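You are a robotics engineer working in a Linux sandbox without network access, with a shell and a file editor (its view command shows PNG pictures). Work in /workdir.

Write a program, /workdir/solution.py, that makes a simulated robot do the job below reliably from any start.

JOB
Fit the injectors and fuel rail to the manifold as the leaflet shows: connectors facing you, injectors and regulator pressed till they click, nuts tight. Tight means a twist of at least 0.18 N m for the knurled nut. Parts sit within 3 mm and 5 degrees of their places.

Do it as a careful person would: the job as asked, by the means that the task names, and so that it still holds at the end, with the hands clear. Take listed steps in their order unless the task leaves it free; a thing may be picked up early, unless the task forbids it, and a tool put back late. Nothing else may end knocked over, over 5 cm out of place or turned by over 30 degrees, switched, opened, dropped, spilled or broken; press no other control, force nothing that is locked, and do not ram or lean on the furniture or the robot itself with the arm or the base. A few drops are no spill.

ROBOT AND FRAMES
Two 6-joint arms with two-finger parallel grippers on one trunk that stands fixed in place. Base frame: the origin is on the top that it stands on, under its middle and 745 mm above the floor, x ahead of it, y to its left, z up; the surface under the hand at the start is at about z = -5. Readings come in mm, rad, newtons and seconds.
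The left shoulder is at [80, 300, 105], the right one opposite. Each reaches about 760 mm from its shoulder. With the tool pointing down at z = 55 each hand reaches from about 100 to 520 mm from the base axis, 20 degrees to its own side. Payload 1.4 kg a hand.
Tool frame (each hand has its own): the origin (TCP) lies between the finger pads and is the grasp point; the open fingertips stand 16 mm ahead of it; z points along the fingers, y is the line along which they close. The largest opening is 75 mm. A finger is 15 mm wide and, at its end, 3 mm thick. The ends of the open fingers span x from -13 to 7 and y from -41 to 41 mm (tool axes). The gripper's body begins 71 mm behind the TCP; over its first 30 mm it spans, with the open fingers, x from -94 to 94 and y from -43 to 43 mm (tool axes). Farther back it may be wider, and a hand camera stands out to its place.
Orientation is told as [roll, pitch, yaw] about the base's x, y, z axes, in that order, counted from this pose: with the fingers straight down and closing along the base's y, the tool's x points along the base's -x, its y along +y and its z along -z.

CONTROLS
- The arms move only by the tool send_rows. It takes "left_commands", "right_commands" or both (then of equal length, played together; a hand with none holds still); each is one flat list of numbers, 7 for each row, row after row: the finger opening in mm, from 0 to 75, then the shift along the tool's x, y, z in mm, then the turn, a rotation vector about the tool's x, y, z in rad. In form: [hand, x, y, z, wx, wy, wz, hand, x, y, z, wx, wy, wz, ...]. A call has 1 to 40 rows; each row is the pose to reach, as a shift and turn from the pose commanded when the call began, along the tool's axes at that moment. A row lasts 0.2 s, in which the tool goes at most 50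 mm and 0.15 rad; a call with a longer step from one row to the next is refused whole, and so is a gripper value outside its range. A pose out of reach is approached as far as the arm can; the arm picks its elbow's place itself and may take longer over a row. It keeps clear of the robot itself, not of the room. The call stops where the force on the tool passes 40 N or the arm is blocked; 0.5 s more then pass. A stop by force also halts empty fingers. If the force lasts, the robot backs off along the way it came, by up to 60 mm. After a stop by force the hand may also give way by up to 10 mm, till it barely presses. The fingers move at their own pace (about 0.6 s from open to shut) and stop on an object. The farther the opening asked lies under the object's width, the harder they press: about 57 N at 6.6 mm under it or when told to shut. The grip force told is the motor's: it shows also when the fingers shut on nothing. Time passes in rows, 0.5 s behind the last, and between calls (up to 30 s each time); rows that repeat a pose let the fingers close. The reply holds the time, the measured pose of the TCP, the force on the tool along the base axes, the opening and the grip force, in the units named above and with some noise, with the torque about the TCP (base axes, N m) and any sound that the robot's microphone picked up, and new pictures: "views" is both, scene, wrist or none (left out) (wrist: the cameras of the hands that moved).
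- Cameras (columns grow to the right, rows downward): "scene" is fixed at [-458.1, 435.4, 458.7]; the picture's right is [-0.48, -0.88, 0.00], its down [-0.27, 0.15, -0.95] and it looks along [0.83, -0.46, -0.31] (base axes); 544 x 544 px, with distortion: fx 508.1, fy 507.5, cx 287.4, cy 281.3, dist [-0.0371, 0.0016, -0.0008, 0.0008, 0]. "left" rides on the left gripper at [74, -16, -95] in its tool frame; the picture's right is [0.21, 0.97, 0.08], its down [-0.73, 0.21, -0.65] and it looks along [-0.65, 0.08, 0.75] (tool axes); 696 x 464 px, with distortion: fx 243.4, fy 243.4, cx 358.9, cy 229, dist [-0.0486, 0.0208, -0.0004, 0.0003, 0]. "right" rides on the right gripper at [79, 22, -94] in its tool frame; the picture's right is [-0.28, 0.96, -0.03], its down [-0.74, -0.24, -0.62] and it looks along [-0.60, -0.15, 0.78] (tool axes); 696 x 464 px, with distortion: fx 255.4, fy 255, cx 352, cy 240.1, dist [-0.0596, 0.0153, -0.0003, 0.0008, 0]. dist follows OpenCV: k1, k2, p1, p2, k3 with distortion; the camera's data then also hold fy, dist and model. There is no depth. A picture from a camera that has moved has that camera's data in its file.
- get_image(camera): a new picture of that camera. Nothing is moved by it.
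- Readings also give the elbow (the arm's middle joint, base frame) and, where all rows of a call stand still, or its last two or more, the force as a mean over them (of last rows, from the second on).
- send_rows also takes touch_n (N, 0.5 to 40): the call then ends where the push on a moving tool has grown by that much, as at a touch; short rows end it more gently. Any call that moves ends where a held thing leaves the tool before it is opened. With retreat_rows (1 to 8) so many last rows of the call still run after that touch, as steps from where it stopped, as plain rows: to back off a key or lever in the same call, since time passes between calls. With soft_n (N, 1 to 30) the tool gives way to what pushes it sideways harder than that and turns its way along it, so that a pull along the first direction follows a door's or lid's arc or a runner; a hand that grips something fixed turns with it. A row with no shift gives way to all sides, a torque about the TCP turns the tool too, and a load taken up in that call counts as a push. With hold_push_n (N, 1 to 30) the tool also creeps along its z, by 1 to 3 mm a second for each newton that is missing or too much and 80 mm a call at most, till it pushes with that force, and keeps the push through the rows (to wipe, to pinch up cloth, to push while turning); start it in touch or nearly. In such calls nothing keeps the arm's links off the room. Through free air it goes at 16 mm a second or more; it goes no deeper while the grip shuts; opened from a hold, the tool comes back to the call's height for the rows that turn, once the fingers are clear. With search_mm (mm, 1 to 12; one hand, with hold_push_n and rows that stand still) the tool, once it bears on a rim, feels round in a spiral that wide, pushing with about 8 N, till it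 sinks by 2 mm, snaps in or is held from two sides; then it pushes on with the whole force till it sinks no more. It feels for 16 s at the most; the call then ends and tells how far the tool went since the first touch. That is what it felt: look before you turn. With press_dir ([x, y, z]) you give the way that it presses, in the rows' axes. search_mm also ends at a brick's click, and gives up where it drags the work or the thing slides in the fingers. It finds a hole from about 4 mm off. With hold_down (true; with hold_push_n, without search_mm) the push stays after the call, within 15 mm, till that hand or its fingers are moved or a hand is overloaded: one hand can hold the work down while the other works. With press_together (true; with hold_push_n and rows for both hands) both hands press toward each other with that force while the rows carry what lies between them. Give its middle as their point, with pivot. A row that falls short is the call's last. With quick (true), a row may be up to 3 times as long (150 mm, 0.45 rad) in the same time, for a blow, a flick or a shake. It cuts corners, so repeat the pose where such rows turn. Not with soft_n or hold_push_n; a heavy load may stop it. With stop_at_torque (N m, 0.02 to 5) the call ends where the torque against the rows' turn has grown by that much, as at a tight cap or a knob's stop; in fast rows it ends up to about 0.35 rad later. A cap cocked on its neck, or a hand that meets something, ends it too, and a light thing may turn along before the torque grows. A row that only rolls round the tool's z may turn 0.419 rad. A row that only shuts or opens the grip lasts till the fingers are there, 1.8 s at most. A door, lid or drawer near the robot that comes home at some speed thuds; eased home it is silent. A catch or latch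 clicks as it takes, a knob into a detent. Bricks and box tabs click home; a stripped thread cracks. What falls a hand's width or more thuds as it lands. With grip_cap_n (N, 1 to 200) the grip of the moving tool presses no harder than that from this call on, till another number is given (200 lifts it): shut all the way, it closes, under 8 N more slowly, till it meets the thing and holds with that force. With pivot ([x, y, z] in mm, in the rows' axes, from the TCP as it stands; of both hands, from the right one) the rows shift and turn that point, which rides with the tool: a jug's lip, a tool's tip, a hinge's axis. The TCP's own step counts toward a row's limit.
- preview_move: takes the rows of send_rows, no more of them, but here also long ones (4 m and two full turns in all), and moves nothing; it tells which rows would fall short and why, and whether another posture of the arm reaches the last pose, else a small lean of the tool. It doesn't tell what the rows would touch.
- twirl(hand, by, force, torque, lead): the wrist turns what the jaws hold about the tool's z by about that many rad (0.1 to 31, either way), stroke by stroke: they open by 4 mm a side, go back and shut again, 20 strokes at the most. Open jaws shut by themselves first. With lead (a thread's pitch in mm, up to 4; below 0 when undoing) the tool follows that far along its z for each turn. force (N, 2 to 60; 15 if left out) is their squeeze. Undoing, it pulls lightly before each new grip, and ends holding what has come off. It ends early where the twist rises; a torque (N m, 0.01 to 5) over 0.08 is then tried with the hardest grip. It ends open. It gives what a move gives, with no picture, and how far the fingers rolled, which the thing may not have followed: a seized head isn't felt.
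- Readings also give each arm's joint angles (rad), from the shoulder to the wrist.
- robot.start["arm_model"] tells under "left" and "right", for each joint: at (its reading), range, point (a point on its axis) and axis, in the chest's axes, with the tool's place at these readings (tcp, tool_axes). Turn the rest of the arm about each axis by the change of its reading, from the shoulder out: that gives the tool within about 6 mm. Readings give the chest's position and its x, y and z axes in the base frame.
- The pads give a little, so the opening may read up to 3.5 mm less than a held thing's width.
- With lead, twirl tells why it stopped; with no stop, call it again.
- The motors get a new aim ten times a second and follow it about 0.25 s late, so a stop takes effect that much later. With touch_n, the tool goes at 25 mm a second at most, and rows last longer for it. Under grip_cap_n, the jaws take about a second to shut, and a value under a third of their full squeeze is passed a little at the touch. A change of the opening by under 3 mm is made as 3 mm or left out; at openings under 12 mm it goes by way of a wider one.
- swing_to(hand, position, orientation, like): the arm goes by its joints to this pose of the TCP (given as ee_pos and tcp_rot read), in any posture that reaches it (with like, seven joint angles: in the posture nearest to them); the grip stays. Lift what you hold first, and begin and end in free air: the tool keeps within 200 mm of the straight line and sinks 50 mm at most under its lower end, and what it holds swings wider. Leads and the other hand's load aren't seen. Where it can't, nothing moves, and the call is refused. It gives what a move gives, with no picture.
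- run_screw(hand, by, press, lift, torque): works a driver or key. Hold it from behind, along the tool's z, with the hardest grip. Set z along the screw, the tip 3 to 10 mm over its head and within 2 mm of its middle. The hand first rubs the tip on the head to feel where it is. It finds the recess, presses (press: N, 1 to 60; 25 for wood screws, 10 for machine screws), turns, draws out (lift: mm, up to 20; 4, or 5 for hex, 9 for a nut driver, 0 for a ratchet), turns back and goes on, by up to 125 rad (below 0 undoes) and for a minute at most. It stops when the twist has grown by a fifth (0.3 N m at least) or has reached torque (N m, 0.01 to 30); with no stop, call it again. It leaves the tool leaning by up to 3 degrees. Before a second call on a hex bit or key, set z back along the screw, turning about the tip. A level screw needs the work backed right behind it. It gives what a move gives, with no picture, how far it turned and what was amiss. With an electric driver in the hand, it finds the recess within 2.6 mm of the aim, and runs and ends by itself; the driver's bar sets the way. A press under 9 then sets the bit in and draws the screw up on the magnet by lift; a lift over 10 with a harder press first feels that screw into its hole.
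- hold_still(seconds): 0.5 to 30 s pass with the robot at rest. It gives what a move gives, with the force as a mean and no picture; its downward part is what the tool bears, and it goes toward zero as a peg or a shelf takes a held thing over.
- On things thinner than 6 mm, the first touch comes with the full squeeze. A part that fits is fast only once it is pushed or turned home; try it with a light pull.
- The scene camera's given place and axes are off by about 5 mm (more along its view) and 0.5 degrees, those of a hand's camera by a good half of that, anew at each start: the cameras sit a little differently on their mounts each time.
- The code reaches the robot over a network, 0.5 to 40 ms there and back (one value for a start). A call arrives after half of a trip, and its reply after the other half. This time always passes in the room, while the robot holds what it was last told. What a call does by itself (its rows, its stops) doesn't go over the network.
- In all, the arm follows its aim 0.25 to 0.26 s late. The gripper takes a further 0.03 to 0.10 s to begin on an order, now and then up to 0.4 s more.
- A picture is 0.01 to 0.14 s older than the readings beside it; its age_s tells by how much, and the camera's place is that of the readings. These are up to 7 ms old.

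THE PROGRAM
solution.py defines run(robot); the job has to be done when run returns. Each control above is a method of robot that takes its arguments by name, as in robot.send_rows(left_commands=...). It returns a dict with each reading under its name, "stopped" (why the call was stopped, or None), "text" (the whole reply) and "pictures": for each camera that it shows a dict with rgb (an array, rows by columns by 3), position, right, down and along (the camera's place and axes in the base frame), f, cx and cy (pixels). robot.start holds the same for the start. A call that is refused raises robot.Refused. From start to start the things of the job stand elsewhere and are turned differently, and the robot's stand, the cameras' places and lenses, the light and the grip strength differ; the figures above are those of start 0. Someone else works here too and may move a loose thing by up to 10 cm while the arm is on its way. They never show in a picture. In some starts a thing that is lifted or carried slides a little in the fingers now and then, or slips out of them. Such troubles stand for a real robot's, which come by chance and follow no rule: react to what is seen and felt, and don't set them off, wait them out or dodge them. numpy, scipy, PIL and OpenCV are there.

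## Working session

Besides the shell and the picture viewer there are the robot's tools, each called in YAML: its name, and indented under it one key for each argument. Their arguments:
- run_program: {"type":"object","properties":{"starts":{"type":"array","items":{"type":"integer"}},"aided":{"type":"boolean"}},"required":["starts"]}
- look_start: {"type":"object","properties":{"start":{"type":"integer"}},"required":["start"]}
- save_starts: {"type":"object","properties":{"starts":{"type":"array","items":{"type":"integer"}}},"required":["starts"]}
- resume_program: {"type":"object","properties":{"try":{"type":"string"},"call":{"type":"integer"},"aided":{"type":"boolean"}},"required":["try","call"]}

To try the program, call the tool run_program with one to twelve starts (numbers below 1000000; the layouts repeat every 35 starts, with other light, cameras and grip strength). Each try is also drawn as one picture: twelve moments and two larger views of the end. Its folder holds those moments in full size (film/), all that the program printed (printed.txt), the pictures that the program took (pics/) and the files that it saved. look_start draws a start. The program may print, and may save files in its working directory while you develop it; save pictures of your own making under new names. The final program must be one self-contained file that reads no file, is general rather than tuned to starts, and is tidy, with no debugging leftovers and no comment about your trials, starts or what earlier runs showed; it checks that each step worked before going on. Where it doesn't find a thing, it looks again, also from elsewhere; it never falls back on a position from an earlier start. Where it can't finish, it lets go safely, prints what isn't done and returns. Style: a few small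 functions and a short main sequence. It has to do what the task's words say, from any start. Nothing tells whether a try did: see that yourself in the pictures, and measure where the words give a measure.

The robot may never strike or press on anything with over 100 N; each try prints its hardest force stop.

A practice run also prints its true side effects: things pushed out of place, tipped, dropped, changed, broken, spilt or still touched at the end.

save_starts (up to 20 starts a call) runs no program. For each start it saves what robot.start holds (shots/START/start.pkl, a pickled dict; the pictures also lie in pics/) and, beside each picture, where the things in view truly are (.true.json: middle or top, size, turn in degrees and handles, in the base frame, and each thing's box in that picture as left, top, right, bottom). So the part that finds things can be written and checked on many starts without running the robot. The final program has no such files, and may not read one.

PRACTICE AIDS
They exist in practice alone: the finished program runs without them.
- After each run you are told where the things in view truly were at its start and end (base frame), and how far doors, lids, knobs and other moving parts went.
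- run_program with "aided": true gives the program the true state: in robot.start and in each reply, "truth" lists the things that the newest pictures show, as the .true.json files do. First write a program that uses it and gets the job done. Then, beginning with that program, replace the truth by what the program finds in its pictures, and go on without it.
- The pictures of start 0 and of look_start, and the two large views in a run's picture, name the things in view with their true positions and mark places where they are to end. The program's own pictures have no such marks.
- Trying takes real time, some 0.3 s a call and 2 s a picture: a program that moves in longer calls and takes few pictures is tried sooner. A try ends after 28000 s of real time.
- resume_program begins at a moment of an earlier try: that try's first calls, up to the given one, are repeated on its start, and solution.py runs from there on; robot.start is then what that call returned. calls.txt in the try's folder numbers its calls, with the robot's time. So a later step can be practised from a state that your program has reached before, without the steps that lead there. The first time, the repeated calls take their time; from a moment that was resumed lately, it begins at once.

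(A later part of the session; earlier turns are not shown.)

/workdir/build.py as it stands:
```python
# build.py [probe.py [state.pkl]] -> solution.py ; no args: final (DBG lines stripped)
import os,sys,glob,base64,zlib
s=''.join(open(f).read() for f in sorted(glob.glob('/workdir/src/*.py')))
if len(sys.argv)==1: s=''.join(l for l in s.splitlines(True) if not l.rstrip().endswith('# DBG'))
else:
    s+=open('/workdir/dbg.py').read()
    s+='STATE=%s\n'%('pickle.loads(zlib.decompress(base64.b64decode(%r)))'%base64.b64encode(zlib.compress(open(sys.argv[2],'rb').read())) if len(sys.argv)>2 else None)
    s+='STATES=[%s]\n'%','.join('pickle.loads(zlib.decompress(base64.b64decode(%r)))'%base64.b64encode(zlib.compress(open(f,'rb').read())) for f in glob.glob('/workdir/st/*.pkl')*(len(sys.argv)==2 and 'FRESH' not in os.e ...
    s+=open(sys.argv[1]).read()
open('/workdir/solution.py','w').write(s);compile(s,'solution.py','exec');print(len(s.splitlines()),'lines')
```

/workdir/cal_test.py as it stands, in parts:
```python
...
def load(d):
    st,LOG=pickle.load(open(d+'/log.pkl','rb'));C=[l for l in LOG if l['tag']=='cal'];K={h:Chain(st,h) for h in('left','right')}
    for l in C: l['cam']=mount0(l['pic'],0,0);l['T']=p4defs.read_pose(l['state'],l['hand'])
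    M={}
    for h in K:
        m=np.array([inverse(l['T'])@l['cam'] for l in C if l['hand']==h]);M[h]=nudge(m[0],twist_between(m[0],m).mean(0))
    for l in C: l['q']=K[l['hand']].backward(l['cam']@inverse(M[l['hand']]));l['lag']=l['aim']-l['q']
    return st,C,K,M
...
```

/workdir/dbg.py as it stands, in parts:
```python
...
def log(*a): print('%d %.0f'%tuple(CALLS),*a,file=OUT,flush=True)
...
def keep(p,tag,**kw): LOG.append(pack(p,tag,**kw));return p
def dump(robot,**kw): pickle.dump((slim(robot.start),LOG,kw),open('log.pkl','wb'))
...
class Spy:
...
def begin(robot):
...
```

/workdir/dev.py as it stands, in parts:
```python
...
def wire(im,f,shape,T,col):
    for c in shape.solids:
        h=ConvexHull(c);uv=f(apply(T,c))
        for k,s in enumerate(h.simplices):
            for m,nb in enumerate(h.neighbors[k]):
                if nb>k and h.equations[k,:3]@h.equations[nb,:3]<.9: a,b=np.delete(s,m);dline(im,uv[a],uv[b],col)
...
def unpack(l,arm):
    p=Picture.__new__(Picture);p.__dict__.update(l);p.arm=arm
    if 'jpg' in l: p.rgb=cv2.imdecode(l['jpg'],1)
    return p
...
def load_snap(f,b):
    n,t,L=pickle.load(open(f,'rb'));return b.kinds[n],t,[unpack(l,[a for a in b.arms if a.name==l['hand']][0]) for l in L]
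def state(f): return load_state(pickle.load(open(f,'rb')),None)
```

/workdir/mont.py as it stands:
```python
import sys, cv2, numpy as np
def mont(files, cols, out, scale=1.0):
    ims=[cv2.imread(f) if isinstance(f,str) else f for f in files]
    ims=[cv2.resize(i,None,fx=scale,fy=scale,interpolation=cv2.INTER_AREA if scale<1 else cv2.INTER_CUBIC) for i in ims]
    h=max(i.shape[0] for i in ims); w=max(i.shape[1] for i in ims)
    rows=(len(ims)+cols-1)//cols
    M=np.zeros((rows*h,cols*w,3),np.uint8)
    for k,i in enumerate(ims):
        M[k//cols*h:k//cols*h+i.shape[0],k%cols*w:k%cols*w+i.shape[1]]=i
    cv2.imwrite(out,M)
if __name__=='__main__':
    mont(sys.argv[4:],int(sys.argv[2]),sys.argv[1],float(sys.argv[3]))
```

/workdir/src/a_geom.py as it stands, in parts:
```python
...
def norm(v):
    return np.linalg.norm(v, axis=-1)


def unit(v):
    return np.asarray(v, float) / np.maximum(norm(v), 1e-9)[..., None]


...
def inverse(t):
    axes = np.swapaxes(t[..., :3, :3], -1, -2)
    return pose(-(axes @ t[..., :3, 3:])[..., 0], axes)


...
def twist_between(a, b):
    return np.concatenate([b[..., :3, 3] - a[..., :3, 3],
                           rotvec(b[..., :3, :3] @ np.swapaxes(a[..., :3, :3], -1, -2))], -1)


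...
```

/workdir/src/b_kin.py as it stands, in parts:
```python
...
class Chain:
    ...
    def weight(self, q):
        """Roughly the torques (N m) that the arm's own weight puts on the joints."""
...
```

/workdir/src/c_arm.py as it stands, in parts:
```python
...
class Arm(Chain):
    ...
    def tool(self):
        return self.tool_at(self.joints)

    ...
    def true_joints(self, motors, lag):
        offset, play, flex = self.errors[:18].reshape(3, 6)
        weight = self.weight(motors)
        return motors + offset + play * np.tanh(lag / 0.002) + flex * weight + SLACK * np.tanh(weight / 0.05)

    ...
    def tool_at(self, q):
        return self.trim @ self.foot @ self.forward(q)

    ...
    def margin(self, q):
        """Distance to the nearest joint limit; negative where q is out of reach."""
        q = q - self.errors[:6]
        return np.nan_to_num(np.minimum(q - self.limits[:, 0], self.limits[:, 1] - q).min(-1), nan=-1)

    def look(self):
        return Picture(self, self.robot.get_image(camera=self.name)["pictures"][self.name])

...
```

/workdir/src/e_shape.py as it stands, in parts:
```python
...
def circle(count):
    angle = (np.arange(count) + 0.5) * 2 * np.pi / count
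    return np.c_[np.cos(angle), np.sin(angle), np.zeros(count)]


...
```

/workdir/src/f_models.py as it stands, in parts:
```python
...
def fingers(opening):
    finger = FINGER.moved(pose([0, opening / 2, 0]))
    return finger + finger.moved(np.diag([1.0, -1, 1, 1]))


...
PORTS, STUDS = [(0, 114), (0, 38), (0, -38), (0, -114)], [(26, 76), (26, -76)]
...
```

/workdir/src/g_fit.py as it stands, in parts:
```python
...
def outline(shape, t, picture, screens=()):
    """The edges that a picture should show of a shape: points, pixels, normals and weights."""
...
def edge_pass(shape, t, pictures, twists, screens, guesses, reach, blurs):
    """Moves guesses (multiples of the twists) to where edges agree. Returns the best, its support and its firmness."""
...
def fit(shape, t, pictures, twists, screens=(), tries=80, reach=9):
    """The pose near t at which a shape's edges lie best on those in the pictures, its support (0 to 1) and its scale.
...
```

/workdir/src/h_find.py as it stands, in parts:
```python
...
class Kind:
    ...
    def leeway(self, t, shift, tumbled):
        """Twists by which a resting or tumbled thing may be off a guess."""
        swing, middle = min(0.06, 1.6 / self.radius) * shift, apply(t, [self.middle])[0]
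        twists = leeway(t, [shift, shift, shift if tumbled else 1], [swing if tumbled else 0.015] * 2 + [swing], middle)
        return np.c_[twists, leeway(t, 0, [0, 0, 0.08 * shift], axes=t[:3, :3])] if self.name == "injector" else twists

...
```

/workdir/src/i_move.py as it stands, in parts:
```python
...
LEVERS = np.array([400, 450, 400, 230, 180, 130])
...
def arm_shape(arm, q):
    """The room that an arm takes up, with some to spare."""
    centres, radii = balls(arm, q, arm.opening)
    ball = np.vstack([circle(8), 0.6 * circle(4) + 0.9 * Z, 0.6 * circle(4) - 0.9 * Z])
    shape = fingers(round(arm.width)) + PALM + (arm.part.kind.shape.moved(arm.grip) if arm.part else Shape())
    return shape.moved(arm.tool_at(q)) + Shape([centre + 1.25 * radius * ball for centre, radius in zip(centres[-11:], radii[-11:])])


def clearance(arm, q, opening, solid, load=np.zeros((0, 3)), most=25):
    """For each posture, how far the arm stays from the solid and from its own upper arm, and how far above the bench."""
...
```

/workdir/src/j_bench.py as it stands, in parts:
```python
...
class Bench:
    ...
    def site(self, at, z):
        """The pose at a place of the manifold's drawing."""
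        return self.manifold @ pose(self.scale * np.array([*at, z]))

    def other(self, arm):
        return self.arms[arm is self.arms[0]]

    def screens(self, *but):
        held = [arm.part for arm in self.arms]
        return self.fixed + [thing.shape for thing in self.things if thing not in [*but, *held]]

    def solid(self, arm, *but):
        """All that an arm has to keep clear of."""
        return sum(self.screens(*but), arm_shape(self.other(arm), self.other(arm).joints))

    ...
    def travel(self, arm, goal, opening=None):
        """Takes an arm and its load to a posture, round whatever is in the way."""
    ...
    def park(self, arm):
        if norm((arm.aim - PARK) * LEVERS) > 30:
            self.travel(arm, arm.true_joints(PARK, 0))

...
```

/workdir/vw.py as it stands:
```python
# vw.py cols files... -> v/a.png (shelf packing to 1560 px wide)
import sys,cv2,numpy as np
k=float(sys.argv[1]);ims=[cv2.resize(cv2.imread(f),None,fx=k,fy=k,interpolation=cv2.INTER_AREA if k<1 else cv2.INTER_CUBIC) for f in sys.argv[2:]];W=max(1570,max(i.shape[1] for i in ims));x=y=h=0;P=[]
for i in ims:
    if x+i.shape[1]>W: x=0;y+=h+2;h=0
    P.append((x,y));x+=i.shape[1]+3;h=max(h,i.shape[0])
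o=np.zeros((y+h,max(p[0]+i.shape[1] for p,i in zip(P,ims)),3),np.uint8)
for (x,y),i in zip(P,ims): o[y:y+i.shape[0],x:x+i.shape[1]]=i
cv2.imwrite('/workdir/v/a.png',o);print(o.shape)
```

```bash
cd /workdir && cut -c1-200 runs/021_start3/out.txt | head -8; grep -v "register\|travel" runs/021_start13/out.txt | cut -c1-200 | head -70; python3 vw.py 1 $(ls runs/021_start13/s/*.jpg | head -14)
```

```text
6 8 plan seal [490.17 183.38   4.69] direct 0.13 left hold 0 pitch 0 [394.71 103.48  42.68]
6 8   travel left 1 [0.16 0.67 1.21 1.27 1.56 1.82]
8 15     refit seal 0.76 1.26 [-0.24  0.18 -0.3   0.28 -0.17  0.12]
9 16     settle left 1 [-0.78 -0.34  0.03] [0. 0. 0. 0. 0. 0.]
10 17     settle left 1 [-0.87 -0.26 -0.17] [0. 0. 0. 0. 0. 0.]
12 20   grip seal width 16.2 of 19.2 4.6 off [ 0.7  -0.56  0.47]
13 21   travel left 2 [0.41 0.43 1.49 1.23 1.57 1.75]
14 22 !! send_rows stopped in row 2 (left hand): the held thing left the tool; the commanded pose is now the measured one stopped in row 2 (left hand): the held thing left the tool; the commanded pose
6 8 plan seal [140.3  -50.38   4.61] direct 0.08 right hold 0 pitch 0 [377.43 -18.5   49.33]
8 16     refit seal 0.72 0.87 [-0.39  0.17 -0.55  0.17 -0.29 -0.09]
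9 17     settle right 1 [ 1.24 -0.3  -0.04] [0. 0. 0. 0. 0. 0.]
10 18     settle right 1 [-0.87  0.08  0.45] [0. 0. 0. 0. 0. 0.]
12 21   grip seal width 15.4 of 21.6 8.0 off [ 1.31  0.23 -0.7 ]
15 30     settle right 1 [-1.45  0.07 -0.86] [0. 0. 0. 0. 0. 0.]
19 33     sight seal 0.30 [ 0.94 -0.87 -1.59  0.62  1.47 -0.  ]
19 33 == state over seal cpu 6 real 34
22 36     settle right 3 [-1.36  1.12  0.54] [ 0.21  3.45 -7.24  2.92 -1.43 -1.61]
23 37     feel [-1.36  1.12  4.04] -> [ 0.99  0.58 -0.04] [0.0, 1.2, 1.2] [([370.0, 1.0, 55.0], 'tilt', 2, 'yaw', -133.0, [49.0, 60.0])]
23 37     down [0.99 0.58 1.05] [0.0, 1.2, 1.2] [([370.0, 1.0, 55.0], 'tilt', 2, 'yaw', -133.0, [49.0, 60.0])]
29 41   reach seal 0.90 right hold 0 pitch 0 turn 0
32 45     loose [([370.0, 1.0, 55.0], 'tilt', 2, 'yaw', -133.0, [49.0, 60.0])]
35 48     settle right 3 [-0.81  0.59 -0.12] [ 0.89 -3.91  3.12 -5.99  3.3   0.86]
37 52     press 12 [375.95 -17.97  72.04] [0.4, -0.9, 7.5] False
42 63     refit seal 0.64 1.06 [-0.05 -0.06 -0.7  -0.22  0.64  0.  ]
42 63   inspect seal [-0.05 -0.07  0.38] tilt 0.7 yaw 0.0 [([370.0, 2.0, 51.0], 'tilt', 0, 'yaw', -134.0, [45.0, 56.0])]
42 63 == state done seal cpu 9 real 62
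42 63 plan seal [ 440.48 -431.43    5.45] direct 0.08 right hold 0 pitch 0 [ 374.19 -100.55   49.12]
46 83     refit seal 0.70 1.01 [ 0.   -1.7  -0.8  -0.27  0.18 -0.02]
48 85     settle right 2 [-0.46 -0.26 -0.38] [ 0.32  3.67 -2.46  0.33 -0.41  2.29]
51 88     settle right 3 [-0.17  0.15 -0.57] [ 1.4  -4.84  3.59 -3.62 -1.41  1.78]
53 90   grip seal width 17.8 of 21.6 2.9 off [ 1.01  0.11 -0.85]
56 97     settle right 1 [ 0.22 -0.25  0.38] [ 1.4  -4.84  3.59 -3.62 -1.41  1.78]
60 102     sight seal 0.43 [ 2.6   1.29  2.8   0.04 -0.26 -0.01]
60 102 == state over seal cpu 15 real 95
61 103     settle right 1 [-0.71 -0.   -0.21] [ 1.4  -4.84  3.59 -3.62 -1.41  1.78]
62 104     feel [-0.71 -0.    3.29] -> [-0.51  0.07  0.37] [0.1, -1.0, 1.3] [([371.0, -81.0, 55.0], 'tilt', 1, 'yaw', -7.0, [49.0, 60.0])]
62 104     down [-0.51  0.07  1.45] [0.1, -1.0, 1.3] [([371.0, -81.0, 55.0], 'tilt', 1, 'yaw', -7.0, [49.0, 60.0])]
68 108   reach seal 0.79 right hold 0 pitch 0 turn 0
71 115     loose [([371.0, -81.0, 54.0], 'tilt', 1, 'yaw', -7.0, [49.0, 60.0])]
72 116     settle right 1 [ 0.08 -0.67  0.54] [0. 0. 0. 0. 0. 0.]
74 120     press 12 [ 375.17 -101.03   73.63] [-0.3, -0.1, 8.7] False
79 127     refit seal 0.62 1.03 [-0.29 -0.14  1.4  -0.25  1.41 -0.01]
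79 127   inspect seal [-0.27 -0.15  2.48] tilt 1.4 yaw -0.0 [([372.0, -80.0, 53.0], 'tilt', 0, 'yaw', -7.0, [47.0, 58.0])]
79 127 == state done seal cpu 16 real 115
79 127 plan seal [348.51 290.68   5.83] direct 1.63 left hold 0 pitch -30 [ 370.95 -182.6    48.9 ]
82 135     refit seal 0.59 0.81 [-0.24  1.86  0.65  0.5   0.11 -0.27]
84 137     settle left 2 [-1.11 -0.15 -0.95] [-1.64  1.55 -0.58 -4.43 -0.08 -3.55]
85 138     settle left 1 [ 0.65 -0.37 -0.25] [-1.64  1.55 -0.58 -4.43 -0.08 -3.55]
87 140   grip seal width 17.1 of 21.6 3.5 off [ 0.49 -0.58  0.76]
91 149     settle left 2 [ 0.66  0.6  -0.74] [-0.9   1.15 -5.77 -1.49  1.98 -0.84]
95 152     sight seal 0.29 [-3.84  1.66  0.42 -0.42 -2.97  0.17]
95 152 == state over seal cpu 18 real 136
98 156     settle left 3 [-2.54 -1.41  4.03] [ -7.35  28.37 -28.71  17.81   3.84  -3.53]
99 157     feel [-2.54 -1.41  7.53] -> [-1.87 -0.84  7.61] [-0.7, -2.5, 4.4] [([379.0, -161.0, 56.0], 'tilt', 2, 'yaw', -74.0, [50.0, 62.0])]
103 161     settle left 3 [-1.96 -0.97  3.89] [-10.25  30.   -24.57  11.12  11.75   0.41]
104 163     feel [-2.28 -1.12  7.39] -> [-0.38 -0.85  7.16] [-1.0, -1.4, 5.8] [([379.0, -160.0, 56.0], 'tilt', 2, 'yaw', -74.0, [50.0, 62.0])]
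108 167     settle left 3 [-0.14 -0.36  3.55] [ -9.51  20.39  17.12 -17.47  20.84   6.53]
109 169     feel [-1.31 -0.47  7.05] -> [ 0.16 -1.    6.65] [-1.3, 0.4, 2.0] [([379.0, -160.0, 56.0], 'tilt', 1, 'yaw', -73.0, [51.0, 62.0])]
113 172     settle left 3 [-1.11 -0.06  3.07] [-11.02  30.    10.93 -21.22  22.35   6.93]
114 174     feel [-1.66 -0.47  6.57] -> [-0.62 -0.71  6.49] [-4.3, 4.3, 3.6] [([379.0, -160.0, 56.0], 'tilt', 1, 'yaw', -74.0, [51.0, 62.0])]
118 178     settle left 3 [ 0.29 -1.62  3.23] [-12.98  30.   -30.     9.68  22.74   2.91]
119 179     feel [ 0.71 -0.58  6.73] -> [0.09 0.79 7.45] [-4.3, 5.2, 4.7] [([380.0, -158.0, 57.0], 'tilt', 2, 'yaw', -74.0, [51.0, 63.0])]
123 184     settle left 3 [-5.44  3.15  6.07] [-17.7   30.   -21.31 -28.62  25.97   6.38]
124 186     feel [-3.8   2.35  9.57] -> [-3.51  2.26  9.54] [-7.2, 4.6, 2.7] [([379.0, -157.0, 58.0], 'tilt', 3, 'yaw', -74.0, [52.0, 64.0])]
124 186 ~~~~~^^^^^^^^^^^^^^^^^^^^^^^^^^^^^^^^^^^^^^^^^^^^^^^^^^^^^^^^^^^^^^^^^^^^^^
  File "solution.py", line 1401, in feel_in
    arm.trace(shifted(arm.tool, 7 * Z), speed=4)
    ~~~~~~~~~^^^^^^^^^^^^^^^^^^^^^^^^^^^^^^^^^^^
  File "solution.py", line 341, in trace
    self.play(wanted[1:] + lead + self.bias + np.linspace(0, lean + np.zeros(6), len(rows))[1:], **options)
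    ~~~~~~~~~^^^^^^^^^^^^^^^^^^^^^^^^^^^^^^^^^^^^^^^^^^^^^^^^^^^^^^^^^^^^^^^^^^^^^^^^^^^^^^^^^^^^^^^^^^^^^^
  File "solution.py", line 303, in play
    raise Mishap("a pose is out of reach")
<run_path>.Mishap: a pose is out of reach

(1046, 1306, 3)
```

View /workdir/v/a.png

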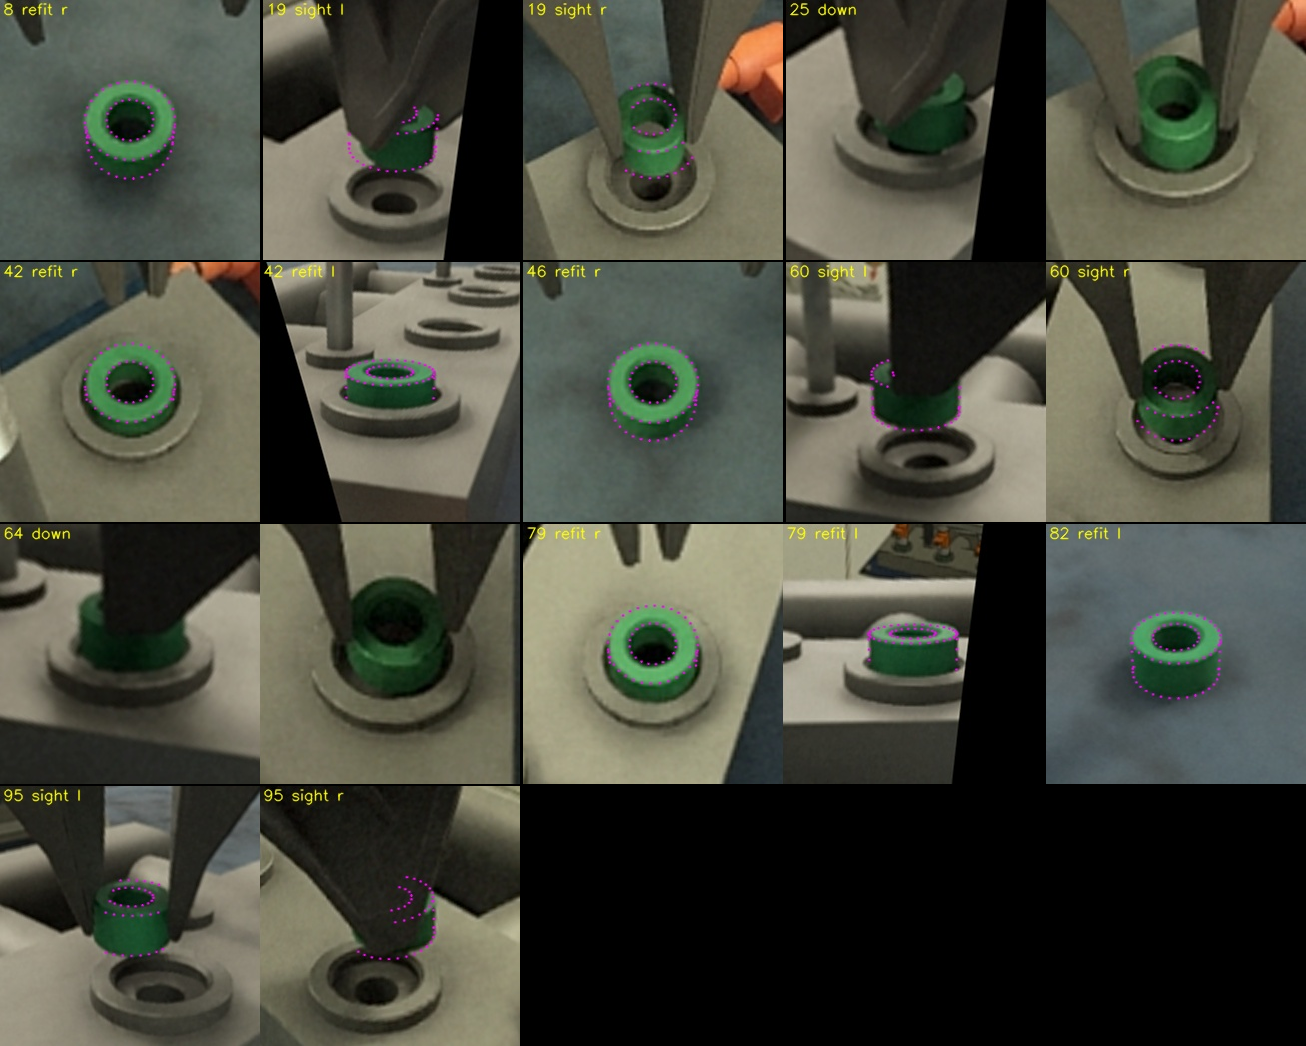

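```bash
cd /workdir && grep "register\|travel" runs/021_start13/out.txt | cut -c1-200 | tail -22; cat > e1.py <<'E'
from dev import *
d='runs/021_start13/s/';b=state(d+'0095_state.pkl');a=b.arms[0];print(a.grip,a.trim,a.motors,(inverse(b.site(PORTS[2],4))@a.tool@a.grip)[:3,3])
ims=[]
k,t,P=load_snap(d+'0095_sight.pkl',b);T=P[0].tool
for p in P:
    im=p.rgb[...,::-1].copy()
    for u in outline(b.block,b.manifold,p)[1]: cv2.circle(im,tuple((u*16).astype(int)),10,(255,0,255),-1,cv2.LINE_AA,4)
    wire(im,p.project,fingers(17),T,(0,255,255));ims.append(im)
mont(ims,2,'v/a.png',1.12)
E
python3 e1.py
```

```text
32 45     register right 0.48 [0.45 0.69 0.56 2.53 1.52 0.69]
40 55   travel left 3 [ 0.88 -0.11  2.75 -0.5   1.33 -1.77]
42 63     register right 0.47 [-0.87  0.72 -0.16 -0.84  1.42  2.46]
42 63     register left 0.48 [ 1.96  0.9  -2.88 -0.05  2.47  1.95]
42 63   travel left 2 [-0.25 -0.6   1.91  1.2   1.56  0.02]
43 73   travel right 3 [-0.44  0.59  1.33  1.24  1.57  1.24]
54 91   travel right 2 [0.45 0.35 1.57 1.23 1.57 1.79]
56 97   travel left 2 [1.17 0.25 1.86 0.57 2.26 1.87]
59 102     register left 0.45 [-0.93 -1.72 -0.15 -1.65  0.14 -2.74]
60 102     register right 0.42 [-0.55  0.12  0.62  0.39 -3.81  0.89]
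68 108   travel left 2 [-0.25 -0.6   1.91  1.2   1.56  0.02]
69 113   travel right 1 [0.44 0.4  1.43 1.32 1.57 1.53]
71 115     register right 0.51 [-0.8   0.66  0.29 -1.13 -1.62  4.56]
77 123   travel left 2 [ 1.11  0.12  2.57 -0.7   2.35  1.56]
79 127     register right 0.55 [ 0.89 -1.11 -0.53 -0.69 -3.45 -3.81]
79 127     register left 0.39 [-0.72 -1.09 -2.49  1.25 -1.93 -1.74]
79 127   travel right 1 [-0.36 -0.6   1.91  1.33  1.58 -0.05]
80 131   travel left 2 [ 0.16 -0.1   2.22  0.69  1.95  0.8 ]
88 142   travel left 2 [1.   0.99 0.58 1.05 1.59 0.04]
91 149   travel right 1 [-0.3   0.21  1.93  0.84  0.78  0.1 ]
94 152     register left 0.14 [ 2.6  -1.07 -0.75 -4.14  3.17  7.92]
95 152     register right 0.50 [-0.49 -0.03 -0.02 -2.86 -1.49 -2.32]
[[ 0.88  0.12 -0.45 -0.86]
 [ 0.13 -0.99 -0.01  1.66]
 [-0.45 -0.05 -0.89 20.81]
 [ 0.    0.    0.    1.  ]] [[1. 0. 0. 0.]
 [0. 1. 0. 0.]
 [0. 0. 1. 0.]
 [0. 0. 0. 1.]] [0.95 0.97 0.63 1.12 1.6  0.02] [ 4.18 -1.15 12.81]
```

View /workdir/v/a.png

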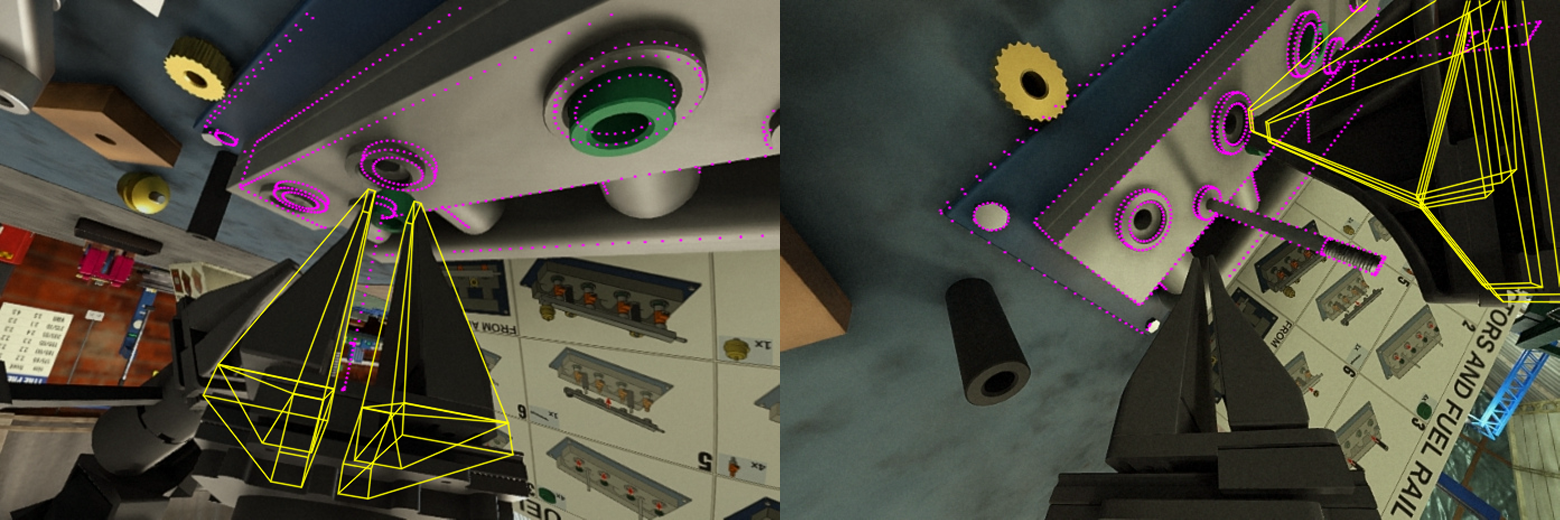

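```bash
cd /workdir && cat > p11.py <<'E'
def run(robot):
    robot=Spy(robot);rng=np.random.default_rng(0)
    try:
        b=begin(robot)
        for a in b.arms:
            n=200000;q=rng.uniform([-.6,-.4,.25,-1,.3,-2],[1.4,1.4,2.8,1.5,2.8,2],(n,6));q=q[a.margin(q)>.05];C=a.tool_at(q)@a.mount
            d=b.manifold[:3,3]-C[:,:3,3];loc=np.einsum('nab,na->nb',C[:,:3,:3],unit(d));ok=(norm(d)<330)&(norm(d)>140)&(unit(d)[:,2]<-.45)&(loc[:,2]>.85)&(loc[:,1]<.1);q=q[ok][:1500]
            g,h=clearance(a,q,0,b.solid(a),most=40);q=q[(g>35)&(h>50)]
            ch=[q[q[:,2].argmin()]]
            for k in range(21): ch.append(q[norm((q[:,None]-np.array(ch))*[2,4,2,1,.7,.3]).min(1).argmax()])
            while ch:
                q=ch.pop(int(np.argmin(norm((np.array(ch)-a.joints)*LEVERS))))
                try: b.travel(a,q);keep(a.look(),'wide')
                except Mishap as e: log(e)
            b.park(a)
        dump(robot)
    except Exception: log(traceback.format_exc()[-600:])
E
python3 build.py p11.py
```

```text
1586 lines
```

run_program:
  starts: [3,13,0]
  aided: true

```text
start 3: the program ran to its end; ended at 154 s after 96 calls; force stops 0; side effects: none; picture: runs/022_start3/film.png
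truly, at the start (base frame, mm): injector seal middle [496.0, 181.0, 0.0], turned 42.0 degrees; injector seal middle [313.0, 237.0, 0.0], turned 61.0 degrees; injector seal middle [155.0, 363.0, 0.0], turned 7.0 degrees; injector seal middle [568.0, 234.0, 0.0], turned 5.0 degrees; fuel rail middle [297.0, -23.0, 19.0], turned -118.0 degrees; rail spacer middle [181.0, -243.0, 26.0], turned 171.0 degrees; rail spacer middle [335.0, -210.0, 26.0], turned -171.0 degrees; orange injector middle [410.0, 450.0, 4.0], turned 41.0 degrees; orange injector middle [268.0, 318.0, 4.0], turned -71.0 degrees; orange injector middle [324.0, 208.0, 4.0], turned -84.0 degrees; orange injector middle [615.0, 360.0, 4.0], turned 136.0 degrees; knurled nut middle [427.0, -317.0, 2.0], turned 8.0 degrees; knurled nut middle [156.0, -186.0, 2.0], turned -130.0 degrees; injector stand middle [432.0, 246.0, 14.0], turned -107.0 degrees; leaflet middle [640.0, -39.0, 134.0], turned -93.0 degrees
truly, at the end (base frame, mm): injector seal middle [496.0, 181.0, 0.0], turned 42.0 degrees; injector seal middle [313.0, 237.0, 0.0], turned 61.0 degrees; injector seal middle [155.0, 363.0, 0.0], turned 7.0 degrees; injector seal middle [568.0, 234.0, 0.0], turned 5.0 degrees; fuel rail middle [297.0, -23.0, 19.0], turned -118.0 degrees; rail spacer middle [181.0, -243.0, 26.0], turned 171.0 degrees; rail spacer middle [335.0, -210.0, 26.0], turned -171.0 degrees; orange injector middle [410.0, 450.0, 4.0], turned 41.0 degrees; orange injector middle [268.0, 318.0, 4.0], turned -71.0 degrees; orange injector middle [324.0, 208.0, 4.0], turned -84.0 degrees; orange injector middle [615.0, 360.0, 4.0], turned 136.0 degrees; knurled nut middle [427.0, -317.0, 2.0], turned 8.0 degrees; knurled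 nut middle [156.0, -186.0, 2.0], turned -130.0 degrees; pressure regulator middle [171.0, -42.0, 13.0], turned -85.0 degrees; regulator stand middle [258.0, -217.0, 4.0], turned -55.0 degrees; injector stand middle [432.0, 246.0, 14.0], turned -107.0 degrees

start 13: the program ran to its end; ended at 158 s after 96 calls; force stops 0; side effects: none; picture: runs/022_start13/film.png
truly, at the start (base frame, mm): injector seal middle [324.0, 308.0, 5.0], turned 28.0 degrees; injector seal middle [136.0, -44.0, 5.0], turned 81.0 degrees; injector seal middle [456.0, -406.0, 5.0], turned -29.0 degrees; injector seal middle [280.0, 364.0, 5.0], turned -162.0 degrees; fuel rail middle [254.0, -126.0, 25.0], turned -89.0 degrees; rail spacer middle [186.0, -394.0, 35.0], turned 23.0 degrees; rail spacer middle [358.0, -335.0, 35.0], turned 32.0 degrees; orange injector middle [335.0, 89.0, 12.0], turned 38.0 degrees; orange injector middle [218.0, 224.0, 10.0], turned -7.0 degrees; orange injector middle [289.0, 173.0, 10.0], turned 154.0 degrees; orange injector middle [499.0, 193.0, 10.0], turned 180.0 degrees; knurled nut middle [448.0, 102.0, 8.0], turned -79.0 degrees; knurled nut middle [306.0, -237.0, 8.0], turned 62.0 degrees; pressure regulator middle [325.0, -474.0, 20.0], turned 166.0 degrees; injector stand middle [391.0, 169.0, 15.0], turned -89.0 degrees; regulator stand middle [282.0, -365.0, 11.0], turned -127.0 degrees
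truly, at the end (base frame, mm): injector seal middle [136.0, -44.0, 5.0], turned 81.0 degrees; injector seal middle [456.0, -406.0, 5.0], turned -29.0 degrees; injector seal middle [280.0, 364.0, 5.0], turned -162.0 degrees; fuel rail middle [254.0, -126.0, 25.0], turned -89.0 degrees; rail spacer middle [186.0, -394.0, 35.0], turned 23.0 degrees; rail spacer middle [358.0, -335.0, 35.0], turned 32.0 degrees; orange injector middle [335.0, 89.0, 12.0], turned 38.0 degrees; orange injector middle [218.0, 224.0, 10.0], turned -7.0 degrees; orange injector middle [289.0, 173.0, 10.0], turned 154.0 degrees; orange injector middle [499.0, 193.0, 10.0], turned 180.0 degrees; knurled nut middle [306.0, -237.0, 8.0], turned 62.0 degrees; pressure regulator middle [325.0, -474.0, 20.0], turned 166.0 degrees; regulator stand middle [282.0, -365.0, 11.0], turned -127.0 degrees; injector stand middle [391.0, 169.0, 15.0], turned -89.0 degrees; leaflet middle [510.0, 590.0, 132.0], turned 179.0 degrees

start 0: the program ran to its end; ended at 176 s after 96 calls; force stops 0; side effects: none; picture: runs/022_start0/film.png
truly, at the start (base frame, mm): injector seal middle [333.0, 358.0, 0.0], turned 176.0 degrees; injector seal middle [126.0, 192.0, 0.0], turned 102.0 degrees; injector seal middle [185.0, 193.0, 0.0], turned 114.0 degrees; injector seal middle [415.0, -319.0, 0.0], turned -49.0 degrees; fuel rail middle [306.0, -70.0, 20.0], turned -78.0 degrees; rail spacer middle [252.0, -164.0, 30.0], turned 75.0 degrees; rail spacer middle [637.0, -324.0, 30.0], turned -104.0 degrees; orange injector middle [373.0, 116.0, 10.0], turned 101.0 degrees; orange injector middle [305.0, 146.0, 5.0], turned -57.0 degrees; orange injector middle [207.0, 115.0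, 5.0], turned 143.0 degrees; orange injector middle [465.0, 182.0, 5.0], turned -74.0 degrees; knurled nut middle [514.0, 337.0, 3.0], turned 77.0 degrees; knurled nut middle [470.0, -247.0, 3.0], turned -52.0 degrees; pressure regulator middle [530.0, -444.0, 15.0], turned 3.0 degrees; injector stand middle [377.0, 227.0, 10.0], turned -79.0 degrees; regulator stand middle [364.0, -390.0, 6.0], turned -20.0 degrees
truly, at the end (base frame, mm): injector seal middle [333.0, 358.0, 0.0], turned 176.0 degrees; injector seal middle [126.0, 192.0, 0.0], turned 102.0 degrees; injector seal middle [185.0, 193.0, 0.0], turned 114.0 degrees; injector seal middle [415.0, -319.0, 0.0], turned -49.0 degrees; fuel rail middle [306.0, -70.0, 20.0], turned -78.0 degrees; rail spacer middle [252.0, -164.0, 30.0], turned 75.0 degrees; rail spacer middle [637.0, -324.0, 30.0], turned -104.0 degrees; orange injector middle [373.0, 116.0, 10.0], turned 101.0 degrees; orange injector middle [305.0, 146.0, 5.0], turned -57.0 degrees; orange injector middle [207.0, 115.0, 5.0], turned 143.0 degrees; orange injector middle [465.0, 182.0, 5.0], turned -74.0 degrees; knurled nut middle [514.0, 337.0, 3.0], turned 77.0 degrees; knurled nut middle [470.0, -247.0, 3.0], turned -52.0 degrees; pressure regulator middle [530.0, -444.0, 15.0], turned 3.0 degrees; regulator stand middle [364.0, -390.0, 6.0], turned -20.0 degrees; injector stand middle [377.0, 227.0, 10.0], turned -79.0 degrees
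```

```bash
cd /workdir && cat > e2.py <<'E'
from dev import *
for s in sys.argv[1:]:
    b=state(f'st/{s}.pkl');st,L,kw=pickle.load(open(f'runs/022_start{s}/log.pkl','rb'));R=[]
    for l in L:
        a=b.arms[l['hand']=='right'];p=unpack(l,a);o=b.other(a);scr=b.screens()[4:]+[arm_shape(o,o.joints)];t0=time.time()
        tw=leeway(b.manifold,3,.008,p.tool[:3,3]);seen,sup,_=fit(b.block,b.manifold,[p],tw,scr,100,18)
        tw=leeway(seen,3,.008,p.tool[:3,3]);seen,sup,_=fit(b.block,seen,[p],tw,scr,0,4)
        x,_,H=edge_pass(b.block,seen,[p],tw,scr,np.zeros((1,6)),3,(.7,));sd=np.sqrt(np.diag(np.linalg.inv(H)))*[3,3,3,8,8,8]
        C=b.manifold@inverse(seen)@p.pose;R.append((l['hand'],p.motors,p.lag,C,H,sup))
        if s=='13': print(l['hand'][0],p.motors.round(1),'%.2f'%sup,(twist_between(p.tool,C@inverse(a.mount))*[1,1,1,1e3,1e3,1e3]).round(1),'sd %.1f %.1f'%(sd[:3].max(),sd[3:].max()),'%.1f'%(time.time()-t0))
    pickle.dump(R,open(f'v/wide{s}.pkl','wb'))
E
python3 e2.py 13 & python3 e2.py 3 0; wait
```

```text
l [0.5 0.1 1.7 0.9 1.  1.5] 0.50 [ 3.  -1.3  0.8  4.4 10.6  3.6] sd 0.5 2.4 0.3
l [ 1.1 -0.   1.8  1.   1.9  1.2] 0.51 [-2.3 -1.5 -0.5  4.5 -1.9  3.4] sd 0.6 3.1 0.2
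l [1.1 0.3 1.8 0.1 2.1 1.9] 0.47 [-0.1 -1.7 -1.   2.3  2.6  3.3] sd 0.3 2.3 0.2
l [ 1.3  0.4  2.2 -0.8  2.6  1.7] 0.47 [-0.2 -1.8 -3.1  4.6  0.1  4.2] sd 0.4 2.2 0.2
l [ 1.1 -0.1  2.7 -0.7  2.1  1.9] 0.47 [-0.4 -0.9 -1.9  4.   4.3  5.1] sd 0.6 3.3 0.1
l [ 0.5 -0.2  2.5 -0.   1.1  1.9] 0.48 [ 0.5 -0.8  0.7  3.9  2.6  2.2] sd 0.4 2.6 0.1
l [ 0.4  0.2  2.3 -0.4  0.5  1.9] 0.49 [0.6 0.4 1.4 5.5 0.7 3.5] sd 0.5 2.9 0.1
l [ 0.6  0.   2.7 -0.8  1.3 -2. ] 0.49 [ 2.8  0.2 -2.7 -0.3  4.9 -1.4] sd 0.3 1.7 0.2
l [ 1.  -0.4  2.6 -0.2  1.6 -2. ] 0.49 [ 1.3  0.4 -0.8  4.1  5.2 -0.2] sd 0.5 2.4 0.2
l [ 1.2  0.1  2.3 -0.3  2.5 -1.5] 0.45 [ 0.2 -0.1 -0.6  8.   2.3 -0.9] sd 0.4 2.3 0.1
l [ 1.1  0.2  1.9  0.4  1.8 -2. ] 0.49 [ 0.6 -0.3 -0.9  4.9  0.8  0. ] sd 0.3 2.0 0.1
l [ 1.3  0.5  1.6  0.7  2.1 -1.2] 0.47 [-0.7  0.2  0.2 10.7 -0.4  4.9] sd 0.4 2.1 0.1
l [ 0.9  0.4  1.1  1.4  1.5 -1.7] 0.52 [-0.8 -0.1 -0.   2.3 -2.8  0.1] sd 0.4 1.5 0.2
l [ 0.7  0.7  0.8  1.   1.2 -1.9] 0.43 [ 7.3  0.  -4.6  2.7  4.7 -0.5] sd 0.4 2.4 0.2
l [ 1.3  0.8  0.5  1.5  2.5 -1. ] 0.51 [ 0.8 -0.7 -1.   7.6  5.3  1.7] sd 0.6 2.3 0.2
l [0.8 0.7 0.5 1.5 1.6 1.6] 0.48 [12.7 -3.4 -6.8 12.4  6.5  0.9] sd 0.4 1.9 0.2
l [0.5 1.1 0.3 1.5 0.9 1.5] 0.09 [  5.7  -0.6  -3.  -14.7  22.4   2.3] sd 0.6 3.1 0.2
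l [0.2 0.9 1.1 1.2 0.3 1.8] 0.49 [ 9.2 -1.6 -3.2  3.7  8.3 -2.2] sd 0.4 2.1 0.2
l [0.4 0.6 1.1 1.1 0.9 1.8] 0.51 [ 1.9 -1.5  0.6  5.1 -3.4  2. ] sd 0.4 1.9 0.2
l [1.3 0.5 1.1 1.5 2.2 1.8] 0.49 [-1.4 -1.9 -1.9  6.  -4.4  3.5] sd 0.7 3.2 0.2
l [ 0.5  0.3  1.6  0.6  1.1 -2. ] 0.45 [ 1.1  0.1  0.6  1.9 -1.9 -1. ] sd 0.3 2.2 0.2
l [ 0.6 -0.1  1.9  0.8  1.1 -1.9] 0.53 [ 0.8  0.1  0.  -0.9  0.9  0.5] sd 0.3 1.6 0.2
r [ 0.1 -0.4  2.   1.1  1.1 -1.8] 0.52 [-0.2  0.   0.1 -4.9  1.   1.7] sd 0.3 2.0 0.2
r [ 0.8 -0.1  2.1  1.   1.9 -1.7] 0.55 [-0.   0.1  0.  -1.   1.7  0.4] sd 0.2 1.4 0.2
r [ 1.2 -0.4  2.2  1.   2.2 -0.9] 0.52 [ 1.1  0.1  1.6  1.8 13.   2.1] sd 0.4 2.7 0.2
r [ 1.4 -0.   2.2  0.8  2.5 -1.7] 0.51 [-0.4 -0.4  1.   1.2  2.1  1.4] sd 0.4 2.2 0.2
r [ 1.4  0.4  1.9  1.4  2.3 -0.8] 0.50 [-0.6 -0.5 -0.   2.1 -4.5  1.5] sd 0.4 2.4 0.2
r [ 1.1  0.6  1.3  1.3  2.4 -0.3] 0.48 [-0.4  0.4  1.1  3.   3.2  2.2] sd 0.3 3.1 0.1
r [1.2 0.2 1.3 1.4 2.4 1.6] 0.56 [-1.4 -0.4  1.5  2.2 -0.7  3.7] sd 0.5 2.7 0.2
r [0.8 0.2 1.8 1.1 2.3 1.1] 0.47 [-0.6  0.1  0.4  0.8 -1.5 -0.1] sd 0.1 1.9 0.2
r [ 0.8 -0.2  1.6  1.4  2.1 -0. ] 0.55 [ 1.2  0.1  1.4 -2.8  9.  -1.5] sd 0.6 3.0 0.2
r [ 0.6 -0.4  2.   1.3  1.7  1.3] 0.53 [-0.8 -0.9  0.1  0.6 -4.4  1.3] sd 0.5 2.6 0.2
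r [ 0.6 -0.4  2.3  0.3  1.3  0.2] 0.50 [-1.   0.6 -0.8 -1.3 -5.8  2.7] sd 0.2 2.3 0.2
r [ 0.2 -0.   1.8  0.7  0.9  0.7] 0.51 [-0.2  0.1 -0.2 -1.2  1.6 -0.3] sd 0.3 1.9 0.2
r [-0.2 -0.1  2.2  0.7  0.4  0.1] 0.53 [-1.5  0.7  0.  -1.1 -3.7 -3.4] sd 0.3 2.3 0.2
r [-0.4  0.2  1.8  1.4  0.4 -0.7] 0.54 [-1.  -0.1 -0.2 -2.  -4.7 -1.3] sd 0.3 2.3 0.2
r [-0.2  0.7  1.2  1.4  0.6  1. ] 0.51 [-0.1 -0.2  0.2  1.3 -4.2 -1.2] sd 0.3 1.7 0.2
r [0.2 0.3 1.2 1.2 1.  1.3] 0.57 [ 0.1  0.1  0.6 -1.1 -2.9  0.5] sd 0.5 2.1 0.2
r [0.4 0.5 0.9 1.4 1.2 1.2] 0.56 [-0.3 -0.4  1.1  0.5 -2.4  1.7] sd 0.4 2.1 0.2
r [ 0.5  0.2  1.3  1.3  1.6 -1.7] 0.55 [-1.1  0.8  1.2 -0.7 -6.1  2.1] sd 0.3 2.0 0.2
r [ 0.9 -0.1  2.5 -0.1  2.2 -1.6] 0.47 [-0.4 -0.2  0.2  1.3  0.1  1.8] sd 0.1 1.7 0.1
r [ 1.4 -0.3  2.8 -0.3  2.8 -1.2] 0.52 [-1.3 -0.3  0.6 -2.4 -1.  -3.8] sd 0.4 3.0 0.2
r [-0.3 -0.4  2.4 -0.1  0.3  1.7] 0.54 [ 0.5  0.8  0.3 -1.3  7.3 -1.7] sd 0.6 2.6 0.2
r [-0.5 -0.3  2.3  1.5  0.5  1.7] 0.56 [-0.1  1.6  1.1 -5.5  4.  -1.2] sd 0.4 1.9 0.2
```

```bash
cd /workdir && cat > e1.py <<'E'
from dev import *
s=13;b=state(f'st/{s}.pkl');st,L,kw=pickle.load(open(f'runs/022_start{s}/log.pkl','rb'));R=pickle.load(open(f'v/wide{s}.pkl','rb'));ims=[]
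for k in (13,15,16,17):
    p=unpack(L[k],b.arms[0]);im=p.rgb[...,::-1].copy();print(p.tool[:3,3],p.eye,p.lag*1e3,b.arms[0].weight(p.motors))
    for col,C in(((0,255,255),p.pose),((255,0,255),R[k][3])):
        p.pose=C
        for u in outline(b.block,b.manifold,p)[1]: cv2.circle(im,tuple((u*16).astype(int)),10,col,-1,cv2.LINE_AA,4)
    ims.append(im)
mont(ims,2,'v/a.png',1.12)
for s in (0,3):
  b=state(f'st/{s}.pkl');R=pickle.load(open(f'v/wide{s}.pkl','rb'))
  for h,m,lag,C,H,sup in R:
    a=b.arms[h=='right'];T=a.tool_at(a.true_joints(m,lag));e=twist_between(T,C@inverse(a.mount))
    if norm(e[:3])>3.2: print(s,h[0],m.round(1),T[:3,3].round(),'%.2f'%sup,(e*[1,1,1,1e3,1e3,1e3]).round(1))
E
python3 e1.py
```

```text
[ 493.89 -131.44  199.88] [550.97 -29.87 249.3 ] [ -7.42  17.61 -25.42  -3.39 -17.5   -7.5 ] [ 0.   10.32  5.21  0.83  0.16  0.  ]
[ 370.88 -143.13  245.05] [ 285.25 -172.2   333.6 ] [ -8.21 -10.94   0.58  -4.13  -6.76   3.32] [ 0.    9.57  4.38  0.65 -0.02 -0.  ]
[ 438.44 -112.82  184.18] [401.66 -98.48 304.43] [ -1.98  -0.34  21.99 -13.59  -7.24  -1.39] [ 0.   11.13  4.47  0.39  0.28  0.  ]
[481.4   -2.03 131.05] [520.58  52.85 238.16] [ -3.22 -13.19  -0.64   6.71 -11.19   1.37] [ 0.   10.48  4.4  -0.04  0.45  0.  ]
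0 l [ 0.1 -0.   2.4 -0.   0.4  1.6] [319.  90. 155.] 0.51 [-3.6  0.1  1.9  3.1  0.2  4.4]
0 l [ 0.3  0.3  2.2 -0.3  0.4  1. ] [356.  37. 135.] 0.45 [-3.1 -0.2  0.8  1.2 -2.7  1.6]
0 l [1.3 0.5 1.3 0.8 2.3 1.9] [ 289. -182.  165.] 0.51 [-3.  -0.9  2.5 -6.6 -5.5 -3.7]
0 l [0.6 0.9 0.4 1.4 1.  1.9] [438. -99. 233.] 0.56 [ 0.9 -1.   3.8 -5.9 -6.2  1.3]
0 l [ 1.2  1.   0.4  1.2  2.6 -1.6] [ 396. -142.  230.] 0.50 [-1.4 -2.6  3.9 -4.9 -4.4 -0. ]
0 l [ 1.2  0.4  1.8  0.6  2.7 -1.4] [339. -26. 166.] 0.49 [-1.5  0.3  3.4 -2.8  6.4 -1.7]
0 l [ 1.3  0.2  2.3 -0.7  2.7  1.9] [314. -94. 149.] 0.46 [-2.9  1.3  2.2 -6.1 -5.1 -1. ]
0 l [ 1.4 -0.1  2.6 -0.4  2.3 -1.9] [262. -13. 141.] 0.51 [-2.2  2.1  1.8  3.9  2.6  0.8]
0 r [ 1.4 -0.2  2.4  0.4  2.8 -1.7] [276. -98. 176.] 0.44 [-2.6  2.7  2.5 -5.7  7.6  7.1]
3 l [-0.   0.1  2.2  0.6  0.4  0.8] [316. 142. 125.] 0.58 [-2.7  0.3  2.1  4.1  4.7  0.4]
3 l [ 0.  -0.3  2.7  0.1  0.4  1.2] [256. 129. 128.] 0.59 [-4.3  0.3  1.6  4.   1.6 -0.8]
3 l [ 0.1  0.1  2.6 -0.9  0.4  1.5] [331.  99. 136.] 0.58 [-4.4  0.6  0.6  4.2  2.6 -0.1]
3 l [ 1.2 -0.2  2.7 -0.6  2.2 -1.8] [303.  32. 140.] 0.58 [-1.7  3.3  0.3  5.4 -1.4 -2.3]
```

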